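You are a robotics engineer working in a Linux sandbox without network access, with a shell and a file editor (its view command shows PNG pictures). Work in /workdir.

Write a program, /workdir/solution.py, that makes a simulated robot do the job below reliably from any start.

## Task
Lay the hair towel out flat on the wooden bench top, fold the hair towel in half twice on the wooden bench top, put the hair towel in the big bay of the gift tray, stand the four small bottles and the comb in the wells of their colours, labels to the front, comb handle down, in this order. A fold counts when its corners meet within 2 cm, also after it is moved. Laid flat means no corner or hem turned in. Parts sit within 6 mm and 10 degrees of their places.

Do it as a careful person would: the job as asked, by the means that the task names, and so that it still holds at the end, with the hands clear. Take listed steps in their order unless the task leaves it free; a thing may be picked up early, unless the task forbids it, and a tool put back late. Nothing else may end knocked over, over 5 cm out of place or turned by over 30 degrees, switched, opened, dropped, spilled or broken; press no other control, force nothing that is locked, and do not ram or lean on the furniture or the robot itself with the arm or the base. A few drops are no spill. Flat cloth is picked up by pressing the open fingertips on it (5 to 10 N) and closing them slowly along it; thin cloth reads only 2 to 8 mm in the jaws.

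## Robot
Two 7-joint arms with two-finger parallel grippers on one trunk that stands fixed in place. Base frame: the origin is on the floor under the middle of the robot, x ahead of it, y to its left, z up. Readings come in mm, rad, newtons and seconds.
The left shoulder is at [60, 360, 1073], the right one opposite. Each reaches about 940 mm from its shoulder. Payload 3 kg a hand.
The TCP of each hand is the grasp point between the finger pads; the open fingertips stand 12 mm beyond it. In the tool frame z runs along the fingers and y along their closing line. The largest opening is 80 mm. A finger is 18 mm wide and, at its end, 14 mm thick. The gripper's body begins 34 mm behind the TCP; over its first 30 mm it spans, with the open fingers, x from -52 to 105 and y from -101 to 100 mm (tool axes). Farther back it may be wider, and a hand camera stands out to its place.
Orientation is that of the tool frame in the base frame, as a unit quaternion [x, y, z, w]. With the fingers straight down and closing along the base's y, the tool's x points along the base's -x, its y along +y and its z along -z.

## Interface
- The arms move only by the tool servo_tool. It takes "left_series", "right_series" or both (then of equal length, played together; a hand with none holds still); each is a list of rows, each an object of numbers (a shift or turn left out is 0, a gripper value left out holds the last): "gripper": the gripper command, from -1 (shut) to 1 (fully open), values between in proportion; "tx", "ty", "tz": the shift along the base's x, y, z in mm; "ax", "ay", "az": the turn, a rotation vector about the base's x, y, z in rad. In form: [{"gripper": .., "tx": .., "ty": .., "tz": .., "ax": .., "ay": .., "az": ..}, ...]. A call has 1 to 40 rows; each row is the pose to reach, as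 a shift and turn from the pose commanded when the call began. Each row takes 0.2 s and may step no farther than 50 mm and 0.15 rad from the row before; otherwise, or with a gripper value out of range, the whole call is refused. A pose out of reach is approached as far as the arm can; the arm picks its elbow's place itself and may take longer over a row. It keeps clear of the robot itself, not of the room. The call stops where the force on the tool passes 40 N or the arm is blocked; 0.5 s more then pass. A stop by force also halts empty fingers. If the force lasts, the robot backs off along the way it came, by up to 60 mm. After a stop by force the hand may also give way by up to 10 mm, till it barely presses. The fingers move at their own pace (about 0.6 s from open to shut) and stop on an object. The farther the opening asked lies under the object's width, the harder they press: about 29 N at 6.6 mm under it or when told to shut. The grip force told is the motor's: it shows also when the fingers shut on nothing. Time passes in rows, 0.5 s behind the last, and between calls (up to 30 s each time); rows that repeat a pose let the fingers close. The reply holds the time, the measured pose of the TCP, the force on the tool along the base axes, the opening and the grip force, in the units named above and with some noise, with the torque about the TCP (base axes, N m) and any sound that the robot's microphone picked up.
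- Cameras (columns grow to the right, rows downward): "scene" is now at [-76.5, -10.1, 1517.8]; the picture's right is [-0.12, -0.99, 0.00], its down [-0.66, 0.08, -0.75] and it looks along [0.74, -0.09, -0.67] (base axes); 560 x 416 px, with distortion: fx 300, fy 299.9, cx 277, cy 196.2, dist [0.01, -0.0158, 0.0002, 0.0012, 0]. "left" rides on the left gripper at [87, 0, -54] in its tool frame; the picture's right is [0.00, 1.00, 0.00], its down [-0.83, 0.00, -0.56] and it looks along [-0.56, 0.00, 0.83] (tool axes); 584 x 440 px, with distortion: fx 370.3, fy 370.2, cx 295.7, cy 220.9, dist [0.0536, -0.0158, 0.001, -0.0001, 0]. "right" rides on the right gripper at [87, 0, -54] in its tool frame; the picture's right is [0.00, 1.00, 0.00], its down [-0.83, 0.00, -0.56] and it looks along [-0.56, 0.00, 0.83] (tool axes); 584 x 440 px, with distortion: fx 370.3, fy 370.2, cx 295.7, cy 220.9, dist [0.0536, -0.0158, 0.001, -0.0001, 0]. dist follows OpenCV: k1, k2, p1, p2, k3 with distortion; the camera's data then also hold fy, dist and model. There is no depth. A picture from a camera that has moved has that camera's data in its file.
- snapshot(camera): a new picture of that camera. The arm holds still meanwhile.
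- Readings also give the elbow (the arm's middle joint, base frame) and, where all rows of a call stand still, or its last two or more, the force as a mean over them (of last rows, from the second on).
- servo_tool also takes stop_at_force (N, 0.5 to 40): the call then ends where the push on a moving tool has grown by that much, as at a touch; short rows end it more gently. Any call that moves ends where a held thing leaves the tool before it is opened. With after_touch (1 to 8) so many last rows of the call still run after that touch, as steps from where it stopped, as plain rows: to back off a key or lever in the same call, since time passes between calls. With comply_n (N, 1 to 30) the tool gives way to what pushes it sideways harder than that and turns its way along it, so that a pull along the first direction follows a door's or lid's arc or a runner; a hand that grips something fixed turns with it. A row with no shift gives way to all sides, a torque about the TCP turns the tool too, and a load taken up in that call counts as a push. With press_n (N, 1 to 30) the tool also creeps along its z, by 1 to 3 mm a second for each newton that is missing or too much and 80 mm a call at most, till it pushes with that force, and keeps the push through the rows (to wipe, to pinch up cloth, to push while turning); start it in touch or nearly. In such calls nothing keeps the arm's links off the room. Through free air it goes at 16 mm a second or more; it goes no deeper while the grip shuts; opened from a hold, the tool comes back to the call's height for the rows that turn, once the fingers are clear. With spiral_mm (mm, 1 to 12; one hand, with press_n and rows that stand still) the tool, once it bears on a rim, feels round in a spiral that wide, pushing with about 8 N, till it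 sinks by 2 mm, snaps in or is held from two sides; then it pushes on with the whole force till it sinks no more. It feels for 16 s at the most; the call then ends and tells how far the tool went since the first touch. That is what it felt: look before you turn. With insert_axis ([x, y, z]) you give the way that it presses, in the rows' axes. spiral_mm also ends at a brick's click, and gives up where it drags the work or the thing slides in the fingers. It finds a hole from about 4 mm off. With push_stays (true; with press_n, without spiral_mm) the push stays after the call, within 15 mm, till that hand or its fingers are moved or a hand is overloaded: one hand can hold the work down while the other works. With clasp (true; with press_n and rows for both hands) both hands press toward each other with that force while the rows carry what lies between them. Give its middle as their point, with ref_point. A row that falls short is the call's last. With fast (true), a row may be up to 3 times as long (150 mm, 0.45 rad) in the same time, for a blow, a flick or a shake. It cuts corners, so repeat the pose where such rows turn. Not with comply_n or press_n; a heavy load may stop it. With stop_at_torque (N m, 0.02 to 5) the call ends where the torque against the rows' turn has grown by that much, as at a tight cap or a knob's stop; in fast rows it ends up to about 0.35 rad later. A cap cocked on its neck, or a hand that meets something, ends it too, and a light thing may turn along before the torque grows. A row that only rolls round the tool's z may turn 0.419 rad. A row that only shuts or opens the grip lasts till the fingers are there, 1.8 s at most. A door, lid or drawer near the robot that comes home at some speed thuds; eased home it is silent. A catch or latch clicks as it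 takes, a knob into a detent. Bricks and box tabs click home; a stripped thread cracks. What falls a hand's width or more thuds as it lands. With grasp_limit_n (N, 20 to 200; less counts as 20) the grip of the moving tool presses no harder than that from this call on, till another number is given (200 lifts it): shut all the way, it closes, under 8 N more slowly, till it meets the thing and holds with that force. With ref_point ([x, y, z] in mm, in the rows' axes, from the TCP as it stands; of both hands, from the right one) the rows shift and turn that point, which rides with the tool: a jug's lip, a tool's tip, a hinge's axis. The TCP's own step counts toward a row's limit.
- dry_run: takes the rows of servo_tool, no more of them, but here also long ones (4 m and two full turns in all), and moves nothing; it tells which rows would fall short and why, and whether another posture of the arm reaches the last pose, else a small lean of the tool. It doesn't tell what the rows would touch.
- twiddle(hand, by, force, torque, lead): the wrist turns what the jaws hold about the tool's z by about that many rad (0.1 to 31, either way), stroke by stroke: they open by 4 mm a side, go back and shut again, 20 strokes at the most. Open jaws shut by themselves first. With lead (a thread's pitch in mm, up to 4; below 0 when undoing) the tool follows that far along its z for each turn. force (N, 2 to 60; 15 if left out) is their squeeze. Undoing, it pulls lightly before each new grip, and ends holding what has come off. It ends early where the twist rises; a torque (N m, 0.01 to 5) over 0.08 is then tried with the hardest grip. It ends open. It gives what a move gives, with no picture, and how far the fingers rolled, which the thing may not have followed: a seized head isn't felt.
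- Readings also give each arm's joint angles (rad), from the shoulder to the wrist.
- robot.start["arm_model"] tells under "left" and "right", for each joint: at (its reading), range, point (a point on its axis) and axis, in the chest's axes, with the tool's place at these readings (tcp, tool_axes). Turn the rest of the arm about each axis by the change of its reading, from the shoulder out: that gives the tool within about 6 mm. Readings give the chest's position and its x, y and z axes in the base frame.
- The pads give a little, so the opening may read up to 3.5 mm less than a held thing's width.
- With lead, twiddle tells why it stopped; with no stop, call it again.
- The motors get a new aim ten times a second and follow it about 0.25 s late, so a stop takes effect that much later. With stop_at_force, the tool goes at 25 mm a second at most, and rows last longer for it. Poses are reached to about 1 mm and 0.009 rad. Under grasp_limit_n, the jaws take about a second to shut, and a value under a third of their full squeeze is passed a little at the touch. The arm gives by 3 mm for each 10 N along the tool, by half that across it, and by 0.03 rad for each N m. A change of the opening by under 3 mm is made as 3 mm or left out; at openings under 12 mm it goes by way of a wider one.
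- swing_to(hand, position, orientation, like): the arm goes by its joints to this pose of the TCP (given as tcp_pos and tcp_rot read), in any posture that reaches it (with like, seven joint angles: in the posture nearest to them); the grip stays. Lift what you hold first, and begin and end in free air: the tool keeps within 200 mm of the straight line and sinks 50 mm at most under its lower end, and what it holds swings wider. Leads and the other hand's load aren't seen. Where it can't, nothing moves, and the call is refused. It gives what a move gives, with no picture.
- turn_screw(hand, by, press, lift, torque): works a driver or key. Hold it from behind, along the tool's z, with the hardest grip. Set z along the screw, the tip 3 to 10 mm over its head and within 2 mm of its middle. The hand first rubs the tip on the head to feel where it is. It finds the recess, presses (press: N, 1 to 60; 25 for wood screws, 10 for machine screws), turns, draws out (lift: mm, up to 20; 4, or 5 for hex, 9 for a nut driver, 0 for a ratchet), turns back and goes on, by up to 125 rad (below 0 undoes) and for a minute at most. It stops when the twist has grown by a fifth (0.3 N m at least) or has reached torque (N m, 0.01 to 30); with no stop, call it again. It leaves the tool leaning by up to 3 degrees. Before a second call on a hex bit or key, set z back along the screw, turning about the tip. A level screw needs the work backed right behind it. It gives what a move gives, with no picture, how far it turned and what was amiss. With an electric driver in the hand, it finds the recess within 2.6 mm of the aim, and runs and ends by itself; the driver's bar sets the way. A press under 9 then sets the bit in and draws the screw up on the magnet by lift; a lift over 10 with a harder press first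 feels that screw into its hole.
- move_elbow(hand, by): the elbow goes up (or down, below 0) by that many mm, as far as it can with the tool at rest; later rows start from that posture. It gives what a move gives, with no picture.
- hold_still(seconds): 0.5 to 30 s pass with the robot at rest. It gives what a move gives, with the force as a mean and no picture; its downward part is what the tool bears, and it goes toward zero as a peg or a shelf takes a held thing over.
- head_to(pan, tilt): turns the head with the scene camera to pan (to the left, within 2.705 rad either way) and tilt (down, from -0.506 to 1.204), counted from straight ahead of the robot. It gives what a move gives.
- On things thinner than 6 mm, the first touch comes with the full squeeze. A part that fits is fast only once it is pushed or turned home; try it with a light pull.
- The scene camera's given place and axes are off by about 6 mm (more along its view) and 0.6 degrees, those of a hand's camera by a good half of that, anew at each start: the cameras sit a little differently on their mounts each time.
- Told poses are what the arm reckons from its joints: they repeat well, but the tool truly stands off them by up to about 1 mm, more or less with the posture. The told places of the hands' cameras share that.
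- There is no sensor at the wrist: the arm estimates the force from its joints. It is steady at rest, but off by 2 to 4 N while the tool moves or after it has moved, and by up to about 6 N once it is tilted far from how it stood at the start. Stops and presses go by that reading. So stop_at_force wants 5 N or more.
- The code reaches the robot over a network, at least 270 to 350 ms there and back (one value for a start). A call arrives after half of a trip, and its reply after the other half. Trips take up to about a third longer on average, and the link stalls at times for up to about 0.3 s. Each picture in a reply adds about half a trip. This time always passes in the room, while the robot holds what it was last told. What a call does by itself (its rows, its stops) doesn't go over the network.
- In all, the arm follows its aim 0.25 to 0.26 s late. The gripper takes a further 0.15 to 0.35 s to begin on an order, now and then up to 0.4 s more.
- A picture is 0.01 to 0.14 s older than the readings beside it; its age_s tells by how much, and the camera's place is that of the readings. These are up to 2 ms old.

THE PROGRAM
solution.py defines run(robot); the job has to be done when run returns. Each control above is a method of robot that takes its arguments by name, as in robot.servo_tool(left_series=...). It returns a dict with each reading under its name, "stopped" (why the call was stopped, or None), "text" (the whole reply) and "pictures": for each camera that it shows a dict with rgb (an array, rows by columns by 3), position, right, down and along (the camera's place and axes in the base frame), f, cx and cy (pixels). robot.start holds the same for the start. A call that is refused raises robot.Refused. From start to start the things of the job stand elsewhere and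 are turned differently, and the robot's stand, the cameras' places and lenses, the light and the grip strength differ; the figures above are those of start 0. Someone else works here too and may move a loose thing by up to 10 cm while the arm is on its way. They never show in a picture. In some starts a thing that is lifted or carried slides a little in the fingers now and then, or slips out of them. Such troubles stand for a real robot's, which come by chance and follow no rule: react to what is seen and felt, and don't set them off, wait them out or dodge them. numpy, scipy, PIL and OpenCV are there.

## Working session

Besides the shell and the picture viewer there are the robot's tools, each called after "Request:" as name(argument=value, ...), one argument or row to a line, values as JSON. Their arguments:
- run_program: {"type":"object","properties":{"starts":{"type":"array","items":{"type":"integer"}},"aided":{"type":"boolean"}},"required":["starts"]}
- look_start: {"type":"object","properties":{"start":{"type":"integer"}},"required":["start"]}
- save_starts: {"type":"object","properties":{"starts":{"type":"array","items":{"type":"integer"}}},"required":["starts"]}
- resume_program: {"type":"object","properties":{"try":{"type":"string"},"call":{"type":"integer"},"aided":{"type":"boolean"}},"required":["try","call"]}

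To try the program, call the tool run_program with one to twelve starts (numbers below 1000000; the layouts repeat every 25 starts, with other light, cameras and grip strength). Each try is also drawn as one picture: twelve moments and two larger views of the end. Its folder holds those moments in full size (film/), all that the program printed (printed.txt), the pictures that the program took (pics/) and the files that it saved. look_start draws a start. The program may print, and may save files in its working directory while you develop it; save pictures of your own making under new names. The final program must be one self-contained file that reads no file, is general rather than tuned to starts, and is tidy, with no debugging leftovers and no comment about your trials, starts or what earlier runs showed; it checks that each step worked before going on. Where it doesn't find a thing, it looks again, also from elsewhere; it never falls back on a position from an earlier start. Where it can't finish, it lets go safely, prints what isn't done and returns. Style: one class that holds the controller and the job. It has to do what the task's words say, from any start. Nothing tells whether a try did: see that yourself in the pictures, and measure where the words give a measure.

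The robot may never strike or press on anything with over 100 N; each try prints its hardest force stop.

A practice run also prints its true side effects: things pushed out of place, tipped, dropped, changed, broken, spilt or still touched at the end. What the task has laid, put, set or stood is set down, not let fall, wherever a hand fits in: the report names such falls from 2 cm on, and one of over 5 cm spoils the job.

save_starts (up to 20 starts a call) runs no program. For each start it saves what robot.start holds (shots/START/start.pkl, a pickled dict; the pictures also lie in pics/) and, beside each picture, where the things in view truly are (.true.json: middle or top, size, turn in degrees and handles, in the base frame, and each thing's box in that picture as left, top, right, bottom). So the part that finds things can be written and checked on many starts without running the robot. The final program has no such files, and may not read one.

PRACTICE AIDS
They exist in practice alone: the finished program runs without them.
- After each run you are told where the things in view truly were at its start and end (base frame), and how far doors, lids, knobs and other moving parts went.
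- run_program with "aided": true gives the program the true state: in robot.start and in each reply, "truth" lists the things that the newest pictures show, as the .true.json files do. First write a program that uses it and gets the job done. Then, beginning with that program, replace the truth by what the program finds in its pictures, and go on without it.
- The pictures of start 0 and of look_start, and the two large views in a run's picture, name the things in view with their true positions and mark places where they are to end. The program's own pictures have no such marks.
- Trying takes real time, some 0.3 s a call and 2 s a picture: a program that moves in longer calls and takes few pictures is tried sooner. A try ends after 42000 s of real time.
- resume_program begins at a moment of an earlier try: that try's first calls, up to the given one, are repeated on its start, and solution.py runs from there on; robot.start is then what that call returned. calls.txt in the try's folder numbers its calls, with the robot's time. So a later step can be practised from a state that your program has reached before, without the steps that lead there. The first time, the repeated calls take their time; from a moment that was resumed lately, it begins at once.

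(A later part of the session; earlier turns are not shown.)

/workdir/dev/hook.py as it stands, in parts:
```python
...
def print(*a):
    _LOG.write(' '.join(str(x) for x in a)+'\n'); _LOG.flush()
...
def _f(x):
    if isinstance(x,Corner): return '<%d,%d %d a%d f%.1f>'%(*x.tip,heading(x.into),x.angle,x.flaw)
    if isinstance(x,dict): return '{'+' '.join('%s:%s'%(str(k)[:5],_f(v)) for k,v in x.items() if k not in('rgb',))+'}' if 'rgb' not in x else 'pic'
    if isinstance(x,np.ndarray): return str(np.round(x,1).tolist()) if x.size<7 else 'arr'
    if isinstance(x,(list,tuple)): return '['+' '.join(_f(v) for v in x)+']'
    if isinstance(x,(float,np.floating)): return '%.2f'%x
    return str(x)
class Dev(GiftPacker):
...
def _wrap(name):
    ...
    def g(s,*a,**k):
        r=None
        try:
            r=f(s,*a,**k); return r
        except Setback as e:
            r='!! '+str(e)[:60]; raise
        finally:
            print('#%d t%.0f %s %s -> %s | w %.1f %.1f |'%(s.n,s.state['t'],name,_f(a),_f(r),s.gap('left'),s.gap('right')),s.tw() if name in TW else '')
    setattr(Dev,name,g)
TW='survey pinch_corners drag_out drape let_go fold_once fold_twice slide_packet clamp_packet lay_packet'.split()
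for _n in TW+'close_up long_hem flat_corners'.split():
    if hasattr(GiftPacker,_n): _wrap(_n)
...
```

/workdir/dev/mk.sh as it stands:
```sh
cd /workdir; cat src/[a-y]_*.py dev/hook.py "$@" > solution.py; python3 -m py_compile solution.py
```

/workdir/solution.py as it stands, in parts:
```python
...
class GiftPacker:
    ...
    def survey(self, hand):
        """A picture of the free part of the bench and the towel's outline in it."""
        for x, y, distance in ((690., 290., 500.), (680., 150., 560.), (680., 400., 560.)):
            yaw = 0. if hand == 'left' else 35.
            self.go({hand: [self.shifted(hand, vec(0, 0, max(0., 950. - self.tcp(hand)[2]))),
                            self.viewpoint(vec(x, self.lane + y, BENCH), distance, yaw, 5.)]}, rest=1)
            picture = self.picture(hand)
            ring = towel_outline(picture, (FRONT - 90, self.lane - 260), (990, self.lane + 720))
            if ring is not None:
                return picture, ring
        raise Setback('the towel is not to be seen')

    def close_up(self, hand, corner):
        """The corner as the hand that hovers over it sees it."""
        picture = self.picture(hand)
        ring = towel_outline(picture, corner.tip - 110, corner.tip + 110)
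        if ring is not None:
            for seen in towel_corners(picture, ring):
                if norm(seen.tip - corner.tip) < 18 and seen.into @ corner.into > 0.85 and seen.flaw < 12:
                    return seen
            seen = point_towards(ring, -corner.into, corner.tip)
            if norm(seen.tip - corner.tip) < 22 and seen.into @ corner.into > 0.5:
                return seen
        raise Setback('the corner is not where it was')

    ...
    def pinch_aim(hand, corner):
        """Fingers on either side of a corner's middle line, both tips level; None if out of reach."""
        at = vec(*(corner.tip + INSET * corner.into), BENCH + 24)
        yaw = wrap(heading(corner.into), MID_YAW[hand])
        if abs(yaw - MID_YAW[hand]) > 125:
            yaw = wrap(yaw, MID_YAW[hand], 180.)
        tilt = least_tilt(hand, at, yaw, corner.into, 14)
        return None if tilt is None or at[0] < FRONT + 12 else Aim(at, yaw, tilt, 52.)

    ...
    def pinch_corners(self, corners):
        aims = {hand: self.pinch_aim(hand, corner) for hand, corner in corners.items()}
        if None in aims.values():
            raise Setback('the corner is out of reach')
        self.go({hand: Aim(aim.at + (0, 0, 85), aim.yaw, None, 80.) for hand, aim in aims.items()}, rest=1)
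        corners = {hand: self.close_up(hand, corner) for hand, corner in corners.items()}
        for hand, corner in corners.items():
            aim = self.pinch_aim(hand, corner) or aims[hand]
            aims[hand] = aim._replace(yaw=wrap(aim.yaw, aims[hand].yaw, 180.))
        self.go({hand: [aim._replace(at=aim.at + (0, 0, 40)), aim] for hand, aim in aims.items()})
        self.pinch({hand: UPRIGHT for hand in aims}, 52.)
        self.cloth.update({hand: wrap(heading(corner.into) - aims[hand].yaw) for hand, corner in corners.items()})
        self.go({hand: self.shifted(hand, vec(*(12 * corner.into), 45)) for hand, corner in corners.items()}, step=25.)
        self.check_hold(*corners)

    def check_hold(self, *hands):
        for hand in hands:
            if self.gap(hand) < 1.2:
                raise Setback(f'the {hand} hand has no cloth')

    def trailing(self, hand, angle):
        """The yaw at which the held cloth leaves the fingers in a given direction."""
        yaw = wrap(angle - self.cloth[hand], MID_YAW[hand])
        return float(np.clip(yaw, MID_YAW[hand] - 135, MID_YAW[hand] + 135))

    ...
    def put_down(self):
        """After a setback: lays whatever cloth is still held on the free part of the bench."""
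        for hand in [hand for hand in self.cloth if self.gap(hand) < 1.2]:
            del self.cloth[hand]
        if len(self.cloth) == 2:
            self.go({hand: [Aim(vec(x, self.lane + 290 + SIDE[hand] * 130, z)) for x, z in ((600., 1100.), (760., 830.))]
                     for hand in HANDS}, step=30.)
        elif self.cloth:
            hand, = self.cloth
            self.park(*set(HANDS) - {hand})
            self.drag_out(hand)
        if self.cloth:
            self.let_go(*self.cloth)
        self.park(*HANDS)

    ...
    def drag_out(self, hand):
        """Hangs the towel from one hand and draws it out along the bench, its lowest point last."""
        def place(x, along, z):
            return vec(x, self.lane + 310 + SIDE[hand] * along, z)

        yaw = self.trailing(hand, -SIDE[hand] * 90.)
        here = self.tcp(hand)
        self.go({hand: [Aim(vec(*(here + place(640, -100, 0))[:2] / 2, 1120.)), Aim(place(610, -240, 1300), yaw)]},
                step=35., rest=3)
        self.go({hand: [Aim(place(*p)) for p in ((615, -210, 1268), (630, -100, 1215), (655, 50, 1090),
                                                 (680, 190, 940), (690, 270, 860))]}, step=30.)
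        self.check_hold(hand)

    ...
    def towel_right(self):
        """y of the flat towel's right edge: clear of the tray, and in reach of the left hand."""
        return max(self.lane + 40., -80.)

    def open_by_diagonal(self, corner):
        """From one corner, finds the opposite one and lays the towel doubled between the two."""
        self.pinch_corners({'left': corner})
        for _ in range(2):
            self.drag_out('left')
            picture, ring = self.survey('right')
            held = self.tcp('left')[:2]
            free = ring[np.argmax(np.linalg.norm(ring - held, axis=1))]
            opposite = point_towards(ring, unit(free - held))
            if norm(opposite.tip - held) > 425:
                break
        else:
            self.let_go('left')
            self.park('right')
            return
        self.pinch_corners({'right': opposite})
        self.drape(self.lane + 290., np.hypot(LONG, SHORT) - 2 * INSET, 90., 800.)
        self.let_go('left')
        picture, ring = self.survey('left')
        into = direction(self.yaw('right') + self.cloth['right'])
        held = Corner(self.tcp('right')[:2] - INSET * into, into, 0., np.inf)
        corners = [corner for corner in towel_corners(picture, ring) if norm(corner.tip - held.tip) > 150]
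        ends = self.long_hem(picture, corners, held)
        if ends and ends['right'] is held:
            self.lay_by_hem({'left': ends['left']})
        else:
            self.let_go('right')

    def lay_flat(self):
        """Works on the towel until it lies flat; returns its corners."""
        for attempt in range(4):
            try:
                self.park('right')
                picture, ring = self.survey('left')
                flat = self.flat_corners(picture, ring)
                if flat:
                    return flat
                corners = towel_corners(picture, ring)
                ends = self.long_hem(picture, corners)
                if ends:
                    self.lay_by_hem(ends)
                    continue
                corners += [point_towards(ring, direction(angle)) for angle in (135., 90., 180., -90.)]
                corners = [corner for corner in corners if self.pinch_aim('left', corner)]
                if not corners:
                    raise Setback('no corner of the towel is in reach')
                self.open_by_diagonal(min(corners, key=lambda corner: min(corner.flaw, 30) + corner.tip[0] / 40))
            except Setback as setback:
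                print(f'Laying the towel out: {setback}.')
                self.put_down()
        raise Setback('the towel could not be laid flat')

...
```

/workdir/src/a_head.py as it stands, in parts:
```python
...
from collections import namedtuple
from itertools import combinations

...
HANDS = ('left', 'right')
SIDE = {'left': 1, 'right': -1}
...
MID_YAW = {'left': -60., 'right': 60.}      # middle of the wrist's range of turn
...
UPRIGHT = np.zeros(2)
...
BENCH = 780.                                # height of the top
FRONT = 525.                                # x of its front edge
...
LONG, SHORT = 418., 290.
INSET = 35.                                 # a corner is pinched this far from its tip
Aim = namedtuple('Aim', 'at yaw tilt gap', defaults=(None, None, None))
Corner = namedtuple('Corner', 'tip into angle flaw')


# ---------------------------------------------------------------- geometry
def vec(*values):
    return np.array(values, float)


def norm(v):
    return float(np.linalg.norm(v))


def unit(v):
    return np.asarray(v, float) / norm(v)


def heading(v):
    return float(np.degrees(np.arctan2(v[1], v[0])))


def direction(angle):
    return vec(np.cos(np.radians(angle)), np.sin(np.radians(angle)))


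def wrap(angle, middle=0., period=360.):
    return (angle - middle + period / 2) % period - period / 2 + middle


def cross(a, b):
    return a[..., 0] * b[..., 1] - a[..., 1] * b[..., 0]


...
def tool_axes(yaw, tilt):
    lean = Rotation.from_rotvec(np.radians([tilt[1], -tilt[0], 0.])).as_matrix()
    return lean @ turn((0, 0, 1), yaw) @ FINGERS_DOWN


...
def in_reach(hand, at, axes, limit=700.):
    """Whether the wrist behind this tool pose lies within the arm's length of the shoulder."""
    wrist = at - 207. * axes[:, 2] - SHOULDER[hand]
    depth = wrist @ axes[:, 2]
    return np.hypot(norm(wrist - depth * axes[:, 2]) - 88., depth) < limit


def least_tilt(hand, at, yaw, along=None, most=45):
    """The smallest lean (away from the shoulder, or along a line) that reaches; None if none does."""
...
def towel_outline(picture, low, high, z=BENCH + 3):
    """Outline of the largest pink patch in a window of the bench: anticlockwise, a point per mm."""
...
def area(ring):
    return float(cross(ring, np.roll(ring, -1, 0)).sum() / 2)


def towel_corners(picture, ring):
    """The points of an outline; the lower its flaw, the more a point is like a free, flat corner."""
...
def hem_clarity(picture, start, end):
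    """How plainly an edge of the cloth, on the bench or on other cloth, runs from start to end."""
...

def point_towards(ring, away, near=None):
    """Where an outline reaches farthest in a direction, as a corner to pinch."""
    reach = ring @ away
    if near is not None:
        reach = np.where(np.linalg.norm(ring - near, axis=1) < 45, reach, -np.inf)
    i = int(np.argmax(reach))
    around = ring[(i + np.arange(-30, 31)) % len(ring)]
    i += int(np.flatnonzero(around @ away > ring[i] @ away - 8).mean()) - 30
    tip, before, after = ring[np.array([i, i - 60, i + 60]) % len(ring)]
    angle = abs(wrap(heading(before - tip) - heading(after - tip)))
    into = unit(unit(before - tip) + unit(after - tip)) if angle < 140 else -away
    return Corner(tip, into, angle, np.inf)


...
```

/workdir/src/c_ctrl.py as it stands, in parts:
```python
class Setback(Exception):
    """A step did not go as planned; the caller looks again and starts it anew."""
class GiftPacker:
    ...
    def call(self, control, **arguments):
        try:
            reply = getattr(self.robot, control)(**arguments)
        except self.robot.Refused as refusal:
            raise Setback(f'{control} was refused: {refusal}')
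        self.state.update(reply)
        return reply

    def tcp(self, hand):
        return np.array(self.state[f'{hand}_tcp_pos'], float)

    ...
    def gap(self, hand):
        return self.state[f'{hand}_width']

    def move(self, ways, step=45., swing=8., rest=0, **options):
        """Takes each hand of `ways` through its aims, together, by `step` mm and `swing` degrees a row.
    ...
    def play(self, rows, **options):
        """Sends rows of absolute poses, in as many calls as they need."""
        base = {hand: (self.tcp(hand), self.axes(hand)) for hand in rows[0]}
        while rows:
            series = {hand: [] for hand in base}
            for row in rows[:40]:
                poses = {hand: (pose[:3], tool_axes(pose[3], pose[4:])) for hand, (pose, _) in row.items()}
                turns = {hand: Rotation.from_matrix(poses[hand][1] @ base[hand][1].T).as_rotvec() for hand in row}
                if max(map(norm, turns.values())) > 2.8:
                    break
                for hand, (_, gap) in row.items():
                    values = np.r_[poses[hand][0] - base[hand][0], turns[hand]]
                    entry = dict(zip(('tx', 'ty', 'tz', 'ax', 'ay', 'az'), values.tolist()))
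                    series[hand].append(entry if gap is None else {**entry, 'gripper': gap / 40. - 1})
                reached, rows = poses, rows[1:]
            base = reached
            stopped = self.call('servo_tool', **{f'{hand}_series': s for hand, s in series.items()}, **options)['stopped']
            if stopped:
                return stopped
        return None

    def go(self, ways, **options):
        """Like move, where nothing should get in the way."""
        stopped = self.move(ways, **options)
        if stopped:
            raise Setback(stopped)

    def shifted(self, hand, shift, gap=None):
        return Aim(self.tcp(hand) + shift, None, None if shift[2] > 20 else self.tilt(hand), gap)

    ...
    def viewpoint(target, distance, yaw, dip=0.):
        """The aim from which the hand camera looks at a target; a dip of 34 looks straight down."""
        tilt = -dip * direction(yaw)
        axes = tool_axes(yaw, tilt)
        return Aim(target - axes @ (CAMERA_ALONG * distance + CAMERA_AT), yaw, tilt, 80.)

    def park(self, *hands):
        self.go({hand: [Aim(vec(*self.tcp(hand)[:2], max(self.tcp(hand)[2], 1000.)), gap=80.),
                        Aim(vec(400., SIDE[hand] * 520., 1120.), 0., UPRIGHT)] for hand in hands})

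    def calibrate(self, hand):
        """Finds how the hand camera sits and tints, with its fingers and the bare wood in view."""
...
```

View /tmp/a.png

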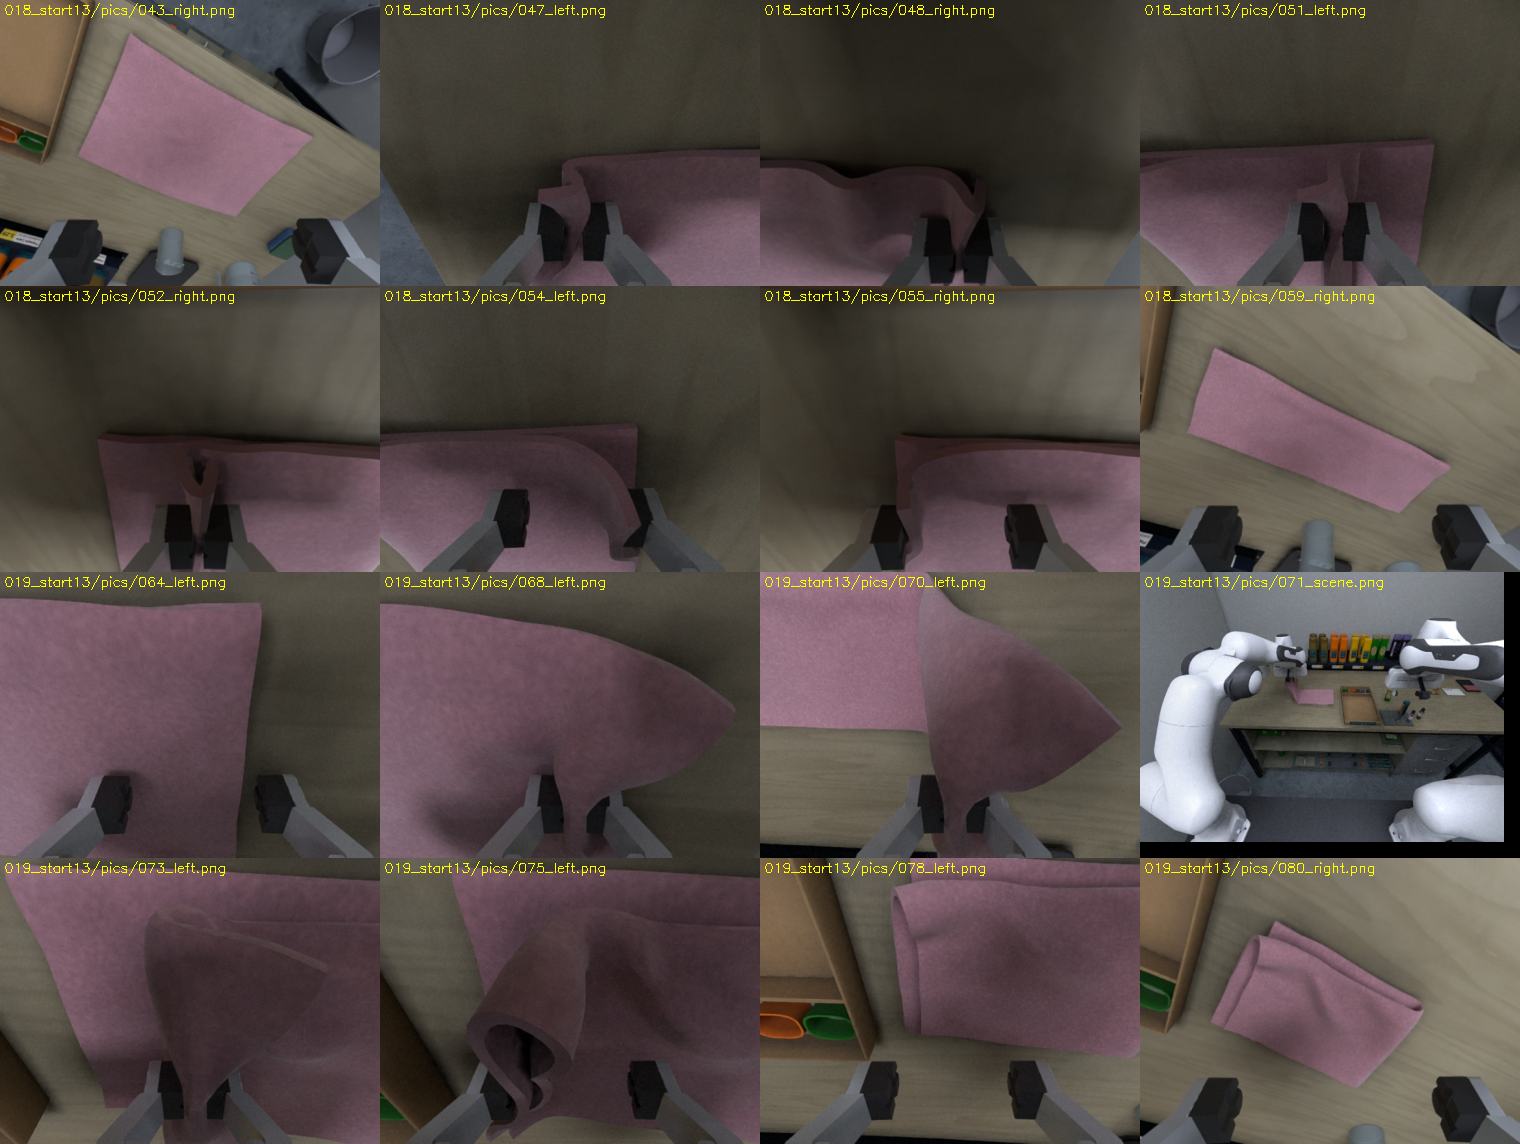

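```bash
cd /workdir; python3 - <<'E'
import re
s=open('src/a_head.py').read()
s=s.replace("""Corner = namedtuple('Corner', 'tip into angle flaw')
""","""Corner = namedtuple('Corner', 'tip into angle flaw')
Pinch = namedtuple('Pinch', 'aim cloth drift')
""")
s=s.replace('''def point_towards(''','''def bare_hem(ring, right, left):
    """Whether the outline runs from one corner to the other as a single, gently bent long hem."""
    first, last = (np.argmin(np.linalg.norm(ring - corner.tip, axis=1)) for corner in (left, right))
    edge = np.roll(ring, -first, 0)[:(last - first) % len(ring) + 1:20]
    if abs(((last - first) % len(ring)) - LONG) > 25:
        return False
    steps = np.diff(edge[1:], axis=0)
    return np.abs(cross(steps[:-1], steps[1:])).max() < 0.3 * 20 ** 2


def bounds(ring, along):
    """Extent of an outline along a direction and to the right of it: the low ends, the high ends."""
    local = ring @ np.array([along, vec(along[1], -along[0])]).T
    return local.min(0), local.max(0)


def point_towards(''')
open('src/a_head.py','w').write(s)
s=open('src/c_ctrl.py').read()
s=s.replace("""            if stopped:
                return stopped
        return None
""","""            if stopped:
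                return stopped
        short = [hand for hand in base if norm(self.tcp(hand) - base[hand][0]) > 15]
        return f'the {short[0]} hand fell short of {np.round(base[short[0]][0])}' if short else None
""")
open('src/c_ctrl.py','w').write(s)
E
cat > src/d_towel.py <<'E'

    # ------------------------------------------------------------ seeing and holding the towel

    def survey(self, hand):
        """A picture of the free part of the bench and the towel's outline in it."""
        for x, y, distance in ((690., 290., 500.), (680., 150., 560.), (680., 400., 560.)):
            yaw = 0. if hand == 'left' else 35.
            self.go({hand: [self.shifted(hand, vec(0, 0, max(0., 950. - self.tcp(hand)[2]))),
                            self.viewpoint(vec(x, self.lane + y, BENCH), distance, yaw, 5.)]}, rest=1)
            picture = self.picture(hand)
            ring = towel_outline(picture, (FRONT - 90, self.lane - 260), (970, self.lane + 720))
            if ring is not None:
                return picture, ring
        raise Setback('the towel is not to be seen')

    def close_up(self, hand, corner):
        """The corner as the hand that hovers over it sees it."""
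        picture = self.picture(hand)
        ring = towel_outline(picture, corner.tip - 110, corner.tip + 110)
        if ring is not None:
            for seen in towel_corners(picture, ring):
                if norm(seen.tip - corner.tip) < 18 and seen.into @ corner.into > 0.85 and seen.flaw < 12:
                    return seen
            seen = point_towards(ring, -corner.into, corner.tip)
            if norm(seen.tip - corner.tip) < 22 and seen.into @ corner.into > 0.5:
                return seen
        raise Setback('the corner is not where it was')

    @staticmethod
    def corner_pinch(hand, corner):
        """Fingers on either side of a corner's middle line, both tips level; None if out of reach."""
        at = vec(*(corner.tip + INSET * corner.into), BENCH + 24)
        yaw = wrap(heading(corner.into), MID_YAW[hand])
        if abs(yaw - MID_YAW[hand]) > 125:
            yaw = wrap(yaw, MID_YAW[hand], 180.)
        tilt = least_tilt(hand, at, yaw, corner.into, 14)
        return None if tilt is None or at[0] < FRONT + 12 else Pinch(Aim(at, yaw, tilt, 52.), corner.into, UPRIGHT)

    @staticmethod
    def hem_pinch(hand, corner):
        """Next to a near corner, one finger stands on the cloth and the other pushes the hem up to it."""
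        angle = wrap(heading(corner.into) + SIDE[hand] * 45)
        across, yaw = direction(angle), angle - SIDE[hand] * 90
        at = vec(*(corner.tip + 14 * across + HEM_INSET * direction(yaw)), BENCH + 20)
        usable = abs(angle) < 45 and at[0] > FRONT + 24 and in_reach(hand, at, tool_axes(yaw, 3 * across))
        return Pinch(Aim(at, yaw, 3 * across, 44.), across, across) if usable else None

    def take(self, corners, plan):
        """Looks closely at each hand's corner and pinches the cloth as `plan` has it; returns the corners."""
        pinches = {hand: plan(hand, corner) for hand, corner in corners.items()}
        if None in pinches.values():
            raise Setback('the corner is out of reach')
        self.go({hand: Aim(vec(*pinch.aim.at[:2], BENCH + 110), pinch.aim.yaw, None, 80.)
                 for hand, pinch in pinches.items()}, rest=1)
        corners = {hand: self.close_up(hand, corner) for hand, corner in corners.items()}
        for hand, corner in corners.items():
            pinch = plan(hand, corner) or pinches[hand]
            pinches[hand] = pinch._replace(aim=pinch.aim._replace(yaw=wrap(pinch.aim.yaw, self.yaw(hand), 180.)))
        self.pinch(pinches)
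        return corners

    def pinch(self, pinches):
        """Presses the open fingertips on the cloth, shuts them slowly along it and lifts it a little."""
        self.go({hand: [aim._replace(at=aim.at + (0, 0, 40)), aim] for hand, (aim, _, _) in pinches.items()})
        series = {}
        for hand, (aim, cloth, drift) in pinches.items():
            gaps = [aim.gap] * 5 + list(np.linspace(aim.gap, 14., int((aim.gap - 14) / 7) + 1)[1:]) + [0.] * 4
            series[f'{hand}_series'] = [{'gripper': gap / 40. - 1, 'tx': drift[0] * (aim.gap - gap) / 2,
                                         'ty': drift[1] * (aim.gap - gap) / 2} for gap in gaps]
            self.cloth[hand] = wrap(heading(cloth) - aim.yaw)
        self.call('servo_tool', **series, press_n=7., grasp_limit_n=60.)
        self.go({hand: self.shifted(hand, vec(*(12 * pinch.cloth), 45)) for hand, pinch in pinches.items()}, step=25.)
        self.check_hold(*pinches)

    def check_hold(self, *hands):
        for hand in hands:
            if self.gap(hand) < 1.2:
                raise Setback(f'the {hand} hand has no cloth')

    def trailing(self, hand, angle):
        """The yaw at which the held cloth leaves the fingers in a given direction."""
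        yaw = wrap(angle - self.cloth[hand], MID_YAW[hand])
        return float(np.clip(yaw, MID_YAW[hand] - 135, MID_YAW[hand] + 135))

    def let_go(self, *hands, sweep=0.):
        """Opens the fingers, sweeps the freed hem outward with them and lifts them off."""
        away = {hand: -direction(self.yaw(hand) + self.cloth.pop(hand)) for hand in hands}
        self.go({hand: [self.shifted(hand, vec(0, 0, 0), 44.)] * 5
                 + [self.shifted(hand, vec(*(reach * away[hand]), rise))
                    for reach, rise in ((sweep / 2, 0), (sweep, 0), (sweep + 12, 90))] for hand in hands})

    def put_down(self):
        """After a setback: lays whatever cloth is still held on the free part of the bench."""
        for hand in [hand for hand in self.cloth if self.gap(hand) < 1.2]:
            del self.cloth[hand]
        if len(self.cloth) == 2:
            half = min(norm(self.tcp('left') - self.tcp('right')) / 2, 170.)
            self.go({hand: [Aim(vec(x, self.lane + 290 + SIDE[hand] * half, z)) for x, z in ((600., 1100.), (760., 820.))]
                     for hand in HANDS}, step=30.)
        elif self.cloth:
            hand, = self.cloth
            self.park(*set(HANDS) - {hand})
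            self.drag_out(hand)
        if self.cloth:
            self.let_go(*self.cloth)
        self.park(*HANDS)

    # ------------------------------------------------------------ laying the towel out

    def drag_out(self, hand):
        """Hangs the towel from one hand and draws it out along the bench, its lowest point last."""
        def place(x, along, z):
            return vec(x, self.lane + 310 + SIDE[hand] * along, z)

        yaw = self.trailing(hand, -SIDE[hand] * 90.)
        here = self.tcp(hand)
        self.go({hand: [Aim(vec(*(here + place(640, -100, 0))[:2] / 2, 1120.)), Aim(place(610, -240, 1300), yaw)]},
                step=35., rest=3)
        self.go({hand: [Aim(place(*p)) for p in ((615, -210, 1268), (630, -100, 1215), (655, 50, 1090),
                                                 (680, 190, 940), (690, 270, 850))]}, step=30.)
        self.check_hold(hand)

    def drape(self, middle, span, end, slant=None):
        """Spreads the towel between the hands, hangs it before the bench and draws it up over the edge.

        With a slant, the cloth leaves the hands that far turned and `span` is only the most it may give.
        """
        def pair(x, half, z):
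            return {hand: Aim(vec(x, middle + SIDE[hand] * half, z),
                              self.trailing(hand, -SIDE[hand] * slant) if slant else -SIDE[hand] * 90.) for hand in HANDS}

        half = span / 2
        if slant:
            half = min(span, norm((self.tcp('left') - self.tcp('right'))[:2]) + 20) / 2 - 25
            self.go(pair(600., half, 1110.), step=35.)
            self.move(pair(600., span / 2 + 15, 1110.), step=10., stop_at_force=5.)
            half = (self.tcp('left')[1] - self.tcp('right')[1]) / 2 - 6
        else:
            self.go(pair(600., half - 5, 1110.), step=35.)
        self.check_hold(*HANDS)
        self.go(pair(470., half, 1090.), step=30., rest=3)
        way = [pair(x, half, z) for x, z in ((470., 960.), (560., 920.), (end - 90, 845.), (end, 806.))]
        self.go({hand: [aims[hand] for aims in way] for hand in HANDS}, step=30.)
        self.check_hold(*HANDS)

    def flat_corners(self, picture, ring):
        """The near and the far corners, by hand, if the towel lies flat and squarely where it can be folded."""
        corners = [corner for corner in towel_corners(picture, ring) if corner.flaw < 8][:4]
        if len(corners) < 4 or area(ring) < 0.95 * LONG * SHORT:
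            return None
        corners.sort(key=lambda corner: corner.tip[0])
        near, far = (dict(zip(HANDS, sorted(corners[k:k + 2], key=lambda corner: -corner.tip[1]))) for k in (0, 2))
        misfit = [norm(far[hand].tip - near[hand].tip) - SHORT for hand in HANDS]
        misfit += [norm(ends['left'].tip - ends['right'].tip) - LONG for ends in (near, far)]
        misfit += [0.7 * (norm(far['left'].tip - near['right'].tip) - norm(far['right'].tip - near['left'].tip))]
        placed = (all(self.hem_pinch(hand, near[hand]) and far[hand].tip[0] < 880 for hand in HANDS)
                  and abs(far['right'].tip[1] - self.towel_right()) < 35)
        return (near, far) if placed and max(map(abs, misfit)) < 15 else None

    def near_hem(self, ring, corners):
        """The two ends of a long hem that lies bare and flat on the robot's side, or None."""
        for ends in combinations([corner for corner in corners if corner.flaw < 5], 2):
            right, left = sorted(ends, key=lambda corner: corner.tip[1])
            if bare_hem(ring, right, left) and self.hem_pinch('left', left) and self.hem_pinch('right', right):
                return {'left': left, 'right': right}
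        return None

    def top_hem(self, picture, corners, held=None):
        """The two ends of a long hem that lies on top of the rest and that the hands can pinch, or None."""
        hems = []
        for first, other in permutations(corners + ([held] if held else []), 2):
            hem = other.tip - first.tip
            right, left = (first, other) if hem[1] > 0 else (other, first)
            if (first.flaw < 8 and 0.45 < first.into @ unit(hem) < 0.9 and other.into @ hem < 0
                    and -45 < norm(hem) - LONG < 30 and abs(hem[1]) > 260
                    and self.corner_pinch('left', left) and (right is held or self.corner_pinch('right', right))
                    and hem_clarity(picture, first.tip, other.tip) > 0.05):
                hems.append((right is not held, first.flaw + min(other.flaw, 20), len(hems), left, right))
        return dict(zip(HANDS, min(hems)[3:])) if hems else None

    def towel_right(self):
        """y of the flat towel's right edge: clear of the tray, and in reach of the left hand."""
        return max(self.lane + 60., -60.)

    def lay_roughly(self, ends):
        self.take(ends, self.corner_pinch)
        self.drape(self.towel_right() + LONG / 2, LONG - 1.4 * INSET, FRONT + SHORT - 15, 135.)
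        self.let_go(*HANDS)

    def lay_neatly(self, ends):
        self.take(ends, self.hem_pinch)
        self.drape(self.towel_right() + LONG / 2, LONG - 2 * HEM_INSET, FRONT + SHORT - 15)
        self.cloth = {hand: -SIDE[hand] * 90. for hand in HANDS}
        self.let_go(*HANDS, sweep=30.)

    def open_by_diagonal(self, corner):
        """From one corner, finds the opposite one and lays the towel doubled between the two."""
        self.take({'left': corner}, self.corner_pinch)
        self.drag_out('left')
        picture, ring = self.survey('right')
        held = self.tcp('left')[:2]
        ring_right = ring[ring[:, 1] < held[1]]
        free = ring_right[np.argmax(np.linalg.norm(ring_right - held, axis=1))] if len(ring_right) else held
        if norm(free - held) < 410:
            self.let_go('left')
            return
        self.take({'right': point_towards(ring, unit(free - held))}, self.corner_pinch)
        self.drape(self.lane + 290., np.hypot(LONG, SHORT) - 2 * INSET, 790., 90.)
        self.let_go('left')
        picture, ring = self.survey('left')
        into = direction(self.yaw('right') + self.cloth['right'])
        held = Corner(self.tcp('right')[:2] - INSET * into, into, 0., np.inf)
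        corners = [corner for corner in towel_corners(picture, ring) if norm(corner.tip - held.tip) > 150]
        ends = self.top_hem(picture, corners, held)
        if ends and ends['right'] is held:
            self.lay_roughly({'left': ends['left']})
        else:
            self.let_go('right')

    def lay_flat(self):
        """Works on the towel until it lies flat; returns its near and its far corners."""
        for _ in range(14):
            try:
                self.park('right')
                picture, ring = self.survey('left')
                corners = towel_corners(picture, ring)
                if flat := self.flat_corners(picture, ring):
                    return flat
                if ends := self.near_hem(ring, corners):
                    self.lay_neatly(ends)
                elif ends := self.top_hem(picture, corners):
                    self.lay_roughly(ends)
                else:
                    corners += [point_towards(ring, direction(angle)) for angle in (135., 90., 180., -90.)]
                    corners = [corner for corner in corners if self.corner_pinch('left', corner)]
                    if not corners:
                        raise Setback('no corner of the towel is in reach')
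                    self.open_by_diagonal(min(corners, key=lambda corner: min(corner.flaw, 30) + corner.tip[0] / 40))
            except Setback as setback:
                print(f'Laying the towel out: {setback}.')
                self.put_down()
        raise Setback('the towel could not be laid flat')
E
cat > src/e_fold.py <<'E'

    # ------------------------------------------------------------ folding

    def turn_over(self, ends, height):
        """Carries the held hem to the aims in an arch."""
        ways = {}
        for hand, end in ends.items():
            start = self.tcp(hand)
            ways[hand] = [Aim(start + (end.at - start) * (1 - np.cos(angle)) / 2 + (0, 0, height * np.sin(angle)),
                              self.yaw(hand) + (end.yaw - self.yaw(hand)) * angle / np.pi)
                          for angle in np.linspace(0, np.pi, 9)[1:]]
        self.go(ways, step=30., rest=1)
        self.check_hold(*ends)
        for hand in ends:
            self.cloth[hand] += 180.

    def fold_once(self, near, far):
        """Lays the near hem on the far one; returns the far corners."""
        self.go({hand: Aim(vec(*(corner.tip + 30 * corner.into), BENCH + 130), -SIDE[hand] * 90., None, 80.)
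                 for hand, corner in far.items()}, rest=1)
        far = {hand: self.close_up(hand, corner) for hand, corner in far.items()}
        if max(corner.flaw for corner in far.values()) > 8:
            raise Setback('a far corner does not lie flat')
        self.take(near, self.hem_pinch)
        along = unit(far['left'].tip - far['right'].tip)
        across = vec(along[1], -along[0])
        middle = (far['left'].tip + far['right'].tip) / 2 - 40 * across - STAGGER * along
        self.turn_over({hand: Aim(vec(*(middle + SIDE[hand] * (LONG / 2 - HEM_INSET) * along), BENCH + 30),
                                  heading(across) - SIDE[hand] * 90) for hand in HANDS}, 80.)
        self.let_go(*HANDS, sweep=30.)
        return far

    def fold_twice(self, far):
        """Lays the left end of the doubled towel on its right end."""
        along = unit(far['left'].tip - far['right'].tip)
        across = vec(along[1], -along[0])

        def end_pinch(hand, corner):
            at = vec(*(corner.tip - 22 * along - 55 * across), BENCH + 25)
            return Pinch(Aim(at, heading(across), -5 * along, 56.), -along, -along)

        self.park('right')
        self.take({'left': far['left']}, end_pinch)
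        end = far['right'].tip + 52 * along - 55 * across
        self.turn_over({'left': Aim(vec(*end, BENCH + 45), heading(across))}, 120.)
        self.let_go('left', sweep=30.)
E
python3 - <<'E'
s=open('/workdir/src/a_head.py').read()
s=s.replace("import combinations","import combinations, permutations")
s=s.replace("""tip

Aim""","""tip
HEM_INSET = 30.                             # a hem is pinched this far from its ends
STAGGER = 9.                                # the first fold is set off by this; the second takes it up

Aim""")
open('/workdir/src/a_head.py','w').write(s)
s=open('/workdir/dev/hook.py').read()
s=s.replace("TW='survey pinch_corners drag_out drape let_go","TW='survey pinch drag_out drape turn_over let_go").replace("'close_up long_hem flat_corners'","'close_up top_hem near_hem flat_corners'")
s=s.replace("s.n,s.state['t'],name,_f(a),_f(r)","s.n,s.state['t'],name,_f(a) if name not in ('pinch','turn_over','flat_corners','near_hem','fold_once','fold_twice') else '',_f(r)")
open('/workdir/dev/hook.py','w').write(s)
E
cat > dev/r1.py <<'E'
def run(robot):
    j=Dev(robot)
    for t in robot.start['truth']: j.seen[t['name']]=t
    j.lane=j.seen['wooden bench top']['top'][1]+15
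    print('lane',j.lane)
    j.park('left'); j.calibrate('right'); j.park('right'); j.calibrate('left')
    print(_f(j.mount),_f(j.cast))
    try:
        far=j.fold_once(*j.lay_flat()); j.survey('left'); j.fold_twice(far); j.survey('left')
    except Setback as e: print('FAILED',e)
E
sed -i 's/for _ in range(14):/for _ in range(7):/' src/d_towel.py; sh dev/mk.sh dev/r1.py
```

```text
(no output)
```

Request:
run_program(
  starts=[0,1,2,6],
  aided=true,
)

```text
start 0: the program ran to its end; ended at 357 s after 122 calls; force stops 0; side effects: none; picture: runs/024_start0/film.png
truly, at the start (base frame, mm): hair towel middle [697.0, -17.0, 808.0], its own corners [[811.0, -5.0, 783.0], [679.0, -41.0, 783.0], [643.0, 95.0, 783.0], [702.0, -101.0, 783.0]], 21% lying open; wooden bench top top [770.0, -250.0, 780.0], turned -90.0 degrees; big bay of the gift tray top [667.0, -340.0, 784.0], turned -90.0 degrees; mini shampoo middle [574.0, -681.0, 833.0], turned 14.0 degrees; mini conditioner middle [628.0, -595.0, 841.0], turned -105.0 degrees; hair oil middle [719.0, -581.0, 821.0], turned 129.0 degrees; hair serum middle [568.0, -615.0, 833.0], turned -90.0 degrees; comb middle [568.0, -559.0, 855.0], turned -90.0 degrees
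truly, at the end (base frame, mm): hair towel middle [681.0, 152.0, 783.0], its own corners [[537.0, -58.0, 785.0], [534.0, 360.0, 783.0], [828.0, 359.0, 794.0], [828.0, -53.0, 795.0]], 99% lying open; wooden bench top top [770.0, -250.0, 780.0], turned -90.0 degrees; big bay of the gift tray top [667.0, -340.0, 784.0], turned -90.0 degrees; mini shampoo middle [574.0, -681.0, 833.0], turned 14.0 degrees; mini conditioner middle [628.0, -595.0, 841.0], turned -105.0 degrees; hair oil middle [719.0, -581.0, 821.0], turned 129.0 degrees; hair serum middle [568.0, -615.0, 833.0], turned -90.0 degrees; comb middle [568.0, -559.0, 855.0], turned -90.0 degrees; kit board middle [600.0, -555.0, 795.0], turned -90.0 degrees
truly, parts that move: flip lid turns from 0 (shut) to 165 (open) degrees: 0 at the start, 0 to 0 on the way, 0 at the end; kitchen scale tare button slides from 0 (shut) to 2 (open) mm: -0 at the start, -0 to -0 on the way, -0 at the end

start 1: the program ran to its end; ended at 357 s after 124 calls; force stops 0; side effects: none; picture: runs/024_start1/film.png
truly, at the start (base frame, mm): hair towel middle [718.0, 123.0, 809.0], its own corners [[807.0, 200.0, 783.0], [705.0, 99.0, 784.0], [594.0, 165.0, 783.0], [751.0, 54.0, 784.0]], 20% lying open; wooden bench top top [770.0, -150.0, 780.0], turned -90.0 degrees; big bay of the gift tray top [667.0, -240.0, 784.0], turned -90.0 degrees; mini shampoo middle [754.0, -407.0, 833.0], turned 34.0 degrees; mini conditioner middle [628.0, -495.0, 841.0], turned -105.0 degrees; hair oil middle [564.0, -625.0, 821.0], turned 27.0 degrees; hair serum middle [568.0, -515.0, 833.0], turned -90.0 degrees; comb middle [568.0, -459.0, 855.0], turned -90.0 degrees; kit board middle [600.0, -455.0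, 795.0], turned -90.0 degrees; gift tray middle [705.0, -240.0, 798.0], turned -90.0 degrees
truly, at the end (base frame, mm): hair towel middle [694.0, 143.0, 784.0], its own corners [[785.0, -39.0, 791.0], [837.0, 346.0, 783.0], [541.0, 343.0, 783.0], [579.0, -72.0, 783.0]], 91% lying open; wooden bench top top [770.0, -150.0, 780.0], turned -90.0 degrees; big bay of the gift tray top [667.0, -240.0, 784.0], turned -90.0 degrees; mini shampoo middle [754.0, -407.0, 833.0], turned 34.0 degrees; hair serum middle [568.0, -515.0, 833.0], turned -90.0 degrees; comb middle [568.0, -459.0, 855.0], turned -90.0 degrees; sponge middle [850.0, 520.0, 796.0]; lab beaker middle [995.0, 225.0, 827.0], turned -180.0 degrees; gift tray middle [705.0, -240.0, 798.0], turned -90.0 degrees; conditioner bottle middle [1175.0, -83.0, 941.0], turned -93.0 degrees; conditioner bottle middle [1177.0, 7.0, 941.0], turned -90.0 degrees; kitchen scale middle [1180.0, 285.0, 789.0], turned -90.0 degrees; conditioner bottle middle [1177.0, 81.0, 941.0], turned -90.0 degrees; conditioner bottle middle [1186.0, -172.0, 941.0], turned -94.0 degrees; conditioner bottle middle [1184.0, -256.0, 941.0], turned -76.0 degrees
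truly, parts that move: kitchen scale tare button slides from 0 (shut) to 2 (open) mm: -0 at the start, -0 to -0 on the way, -0 at the end

start 2: the program ran to its end; ended at 349 s after 124 calls; force stops 0; side effects: none; picture: runs/024_start2/film.png
truly, at the start (base frame, mm): hair towel middle [710.0, 88.0, 809.0], its own corners [[823.0, 117.0, 783.0], [687.0, 71.0, 784.0], [616.0, 182.0, 784.0], [710.0, 5.0, 783.0]], 20% lying open; wooden bench top top [770.0, -150.0, 780.0], turned -90.0 degrees; big bay of the gift tray top [667.0, -240.0, 784.0], turned -90.0 degrees; mini shampoo middle [696.0, -483.0, 833.0], turned 106.0 degrees; mini conditioner middle [628.0, -495.0, 841.0], turned -105.0 degrees; hair oil middle [697.0, -386.0, 821.0], turned -82.0 degrees; hair serum middle [568.0, -515.0, 833.0], turned -90.0 degrees; comb middle [568.0, -459.0, 855.0], turned -90.0 degrees; kit board middle [600.0, -455.0, 795.0], turned -90.0 degrees; lab beaker middle [995.0, 225.0, 827.0], turned 180.0 degrees
truly, at the end (base frame, mm): hair towel middle [696.0, 147.0, 785.0], its own corners [[803.0, -47.0, 791.0], [802.0, 344.0, 789.0], [560.0, 350.0, 783.0], [583.0, -65.0, 783.0]], 81% lying open; wooden bench top top [770.0, -150.0, 780.0], turned -90.0 degrees; big bay of the gift tray top [667.0, -240.0, 784.0], turned -90.0 degrees; hair oil middle [697.0, -386.0, 821.0], turned -82.0 degrees; hair serum middle [568.0, -515.0, 833.0], turned -90.0 degrees; comb middle [568.0, -459.0, 855.0], turned -90.0 degrees; lab beaker middle [995.0, 225.0, 827.0], turned 180.0 degrees; sponge middle [850.0, 520.0, 796.0]; gift tray middle [705.0, -240.0, 798.0], turned -90.0 degrees; measuring jug middle [1045.0, 490.0, 852.0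], turned -90.0 degrees; conditioner bottle middle [1177.0, 7.0, 941.0], turned -90.0 degrees; conditioner bottle middle [1179.0, -84.0, 941.0], turned -84.0 degrees; conditioner bottle middle [1177.0, 81.0, 941.0], turned -90.0 degrees; kitchen scale middle [1180.0, 285.0, 789.0], turned -90.0 degrees; conditioner bottle middle [1179.0, -175.0, 941.0], turned -91.0 degrees; conditioner bottle middle [1175.0, -258.0, 941.0], turned -91.0 degrees
truly, parts that move: flip lid turns from 0 (shut) to 165 (open) degrees: 0 at the start, 0 to 0 on the way, 0 at the end; kitchen scale tare button slides from 0 (shut) to 2 (open) mm: -0 at the start, -0 to -0 on the way, -0 at the end

start 6: the program ran to its end; ended at 402 s after 135 calls; force stops 0; side effects: none; picture: runs/024_start6/film.png
truly, at the start (base frame, mm): hair towel middle [662.0, 118.0, 810.0], its own corners [[776.0, 137.0, 783.0], [636.0, 98.0, 783.0], [599.0, 229.0, 783.0], [671.0, 43.0, 785.0]], 20% lying open; wooden bench top top [770.0, -150.0, 780.0], turned -90.0 degrees; big bay of the gift tray top [667.0, -240.0, 784.0], turned -90.0 degrees; mini shampoo middle [692.0, -577.0, 833.0], turned 156.0 degrees; mini conditioner middle [628.0, -495.0, 841.0], turned -105.0 degrees; hair oil middle [636.0, -614.0, 821.0], turned 7.0 degrees; hair serum middle [568.0, -515.0, 833.0], turned -90.0 degrees; comb middle [568.0, -459.0, 855.0], turned -90.0 degrees; kit board middle [600.0, -455.0, 795.0], turned -90.0 degrees; gift tray middle [705.0, -240.0, 798.0], turned -90.0 degrees
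truly, at the end (base frame, mm): hair towel middle [682.0, 148.0, 783.0], its own corners [[835.0, -57.0, 789.0], [829.0, 356.0, 792.0], [533.0, 356.0, 783.0], [537.0, -62.0, 783.0]], 100% lying open; wooden bench top top [770.0, -150.0, 780.0], turned -90.0 degrees; big bay of the gift tray top [667.0, -240.0, 784.0], turned -90.0 degrees; mini shampoo middle [692.0, -577.0, 833.0], turned 156.0 degrees; mini conditioner middle [628.0, -495.0, 841.0], turned -105.0 degrees; hair oil middle [636.0, -614.0, 821.0], turned 7.0 degrees; hair serum middle [568.0, -515.0, 833.0], turned -90.0 degrees; comb middle [568.0, -459.0, 855.0], turned -90.0 degrees; kit board middle [600.0, -455.0, 795.0], turned -90.0 degrees
truly, parts that move: kitchen scale tare button slides from 0 (shut) to 2 (open) mm: -0 at the start, -0 to -0 on the way, -0 at the end
```

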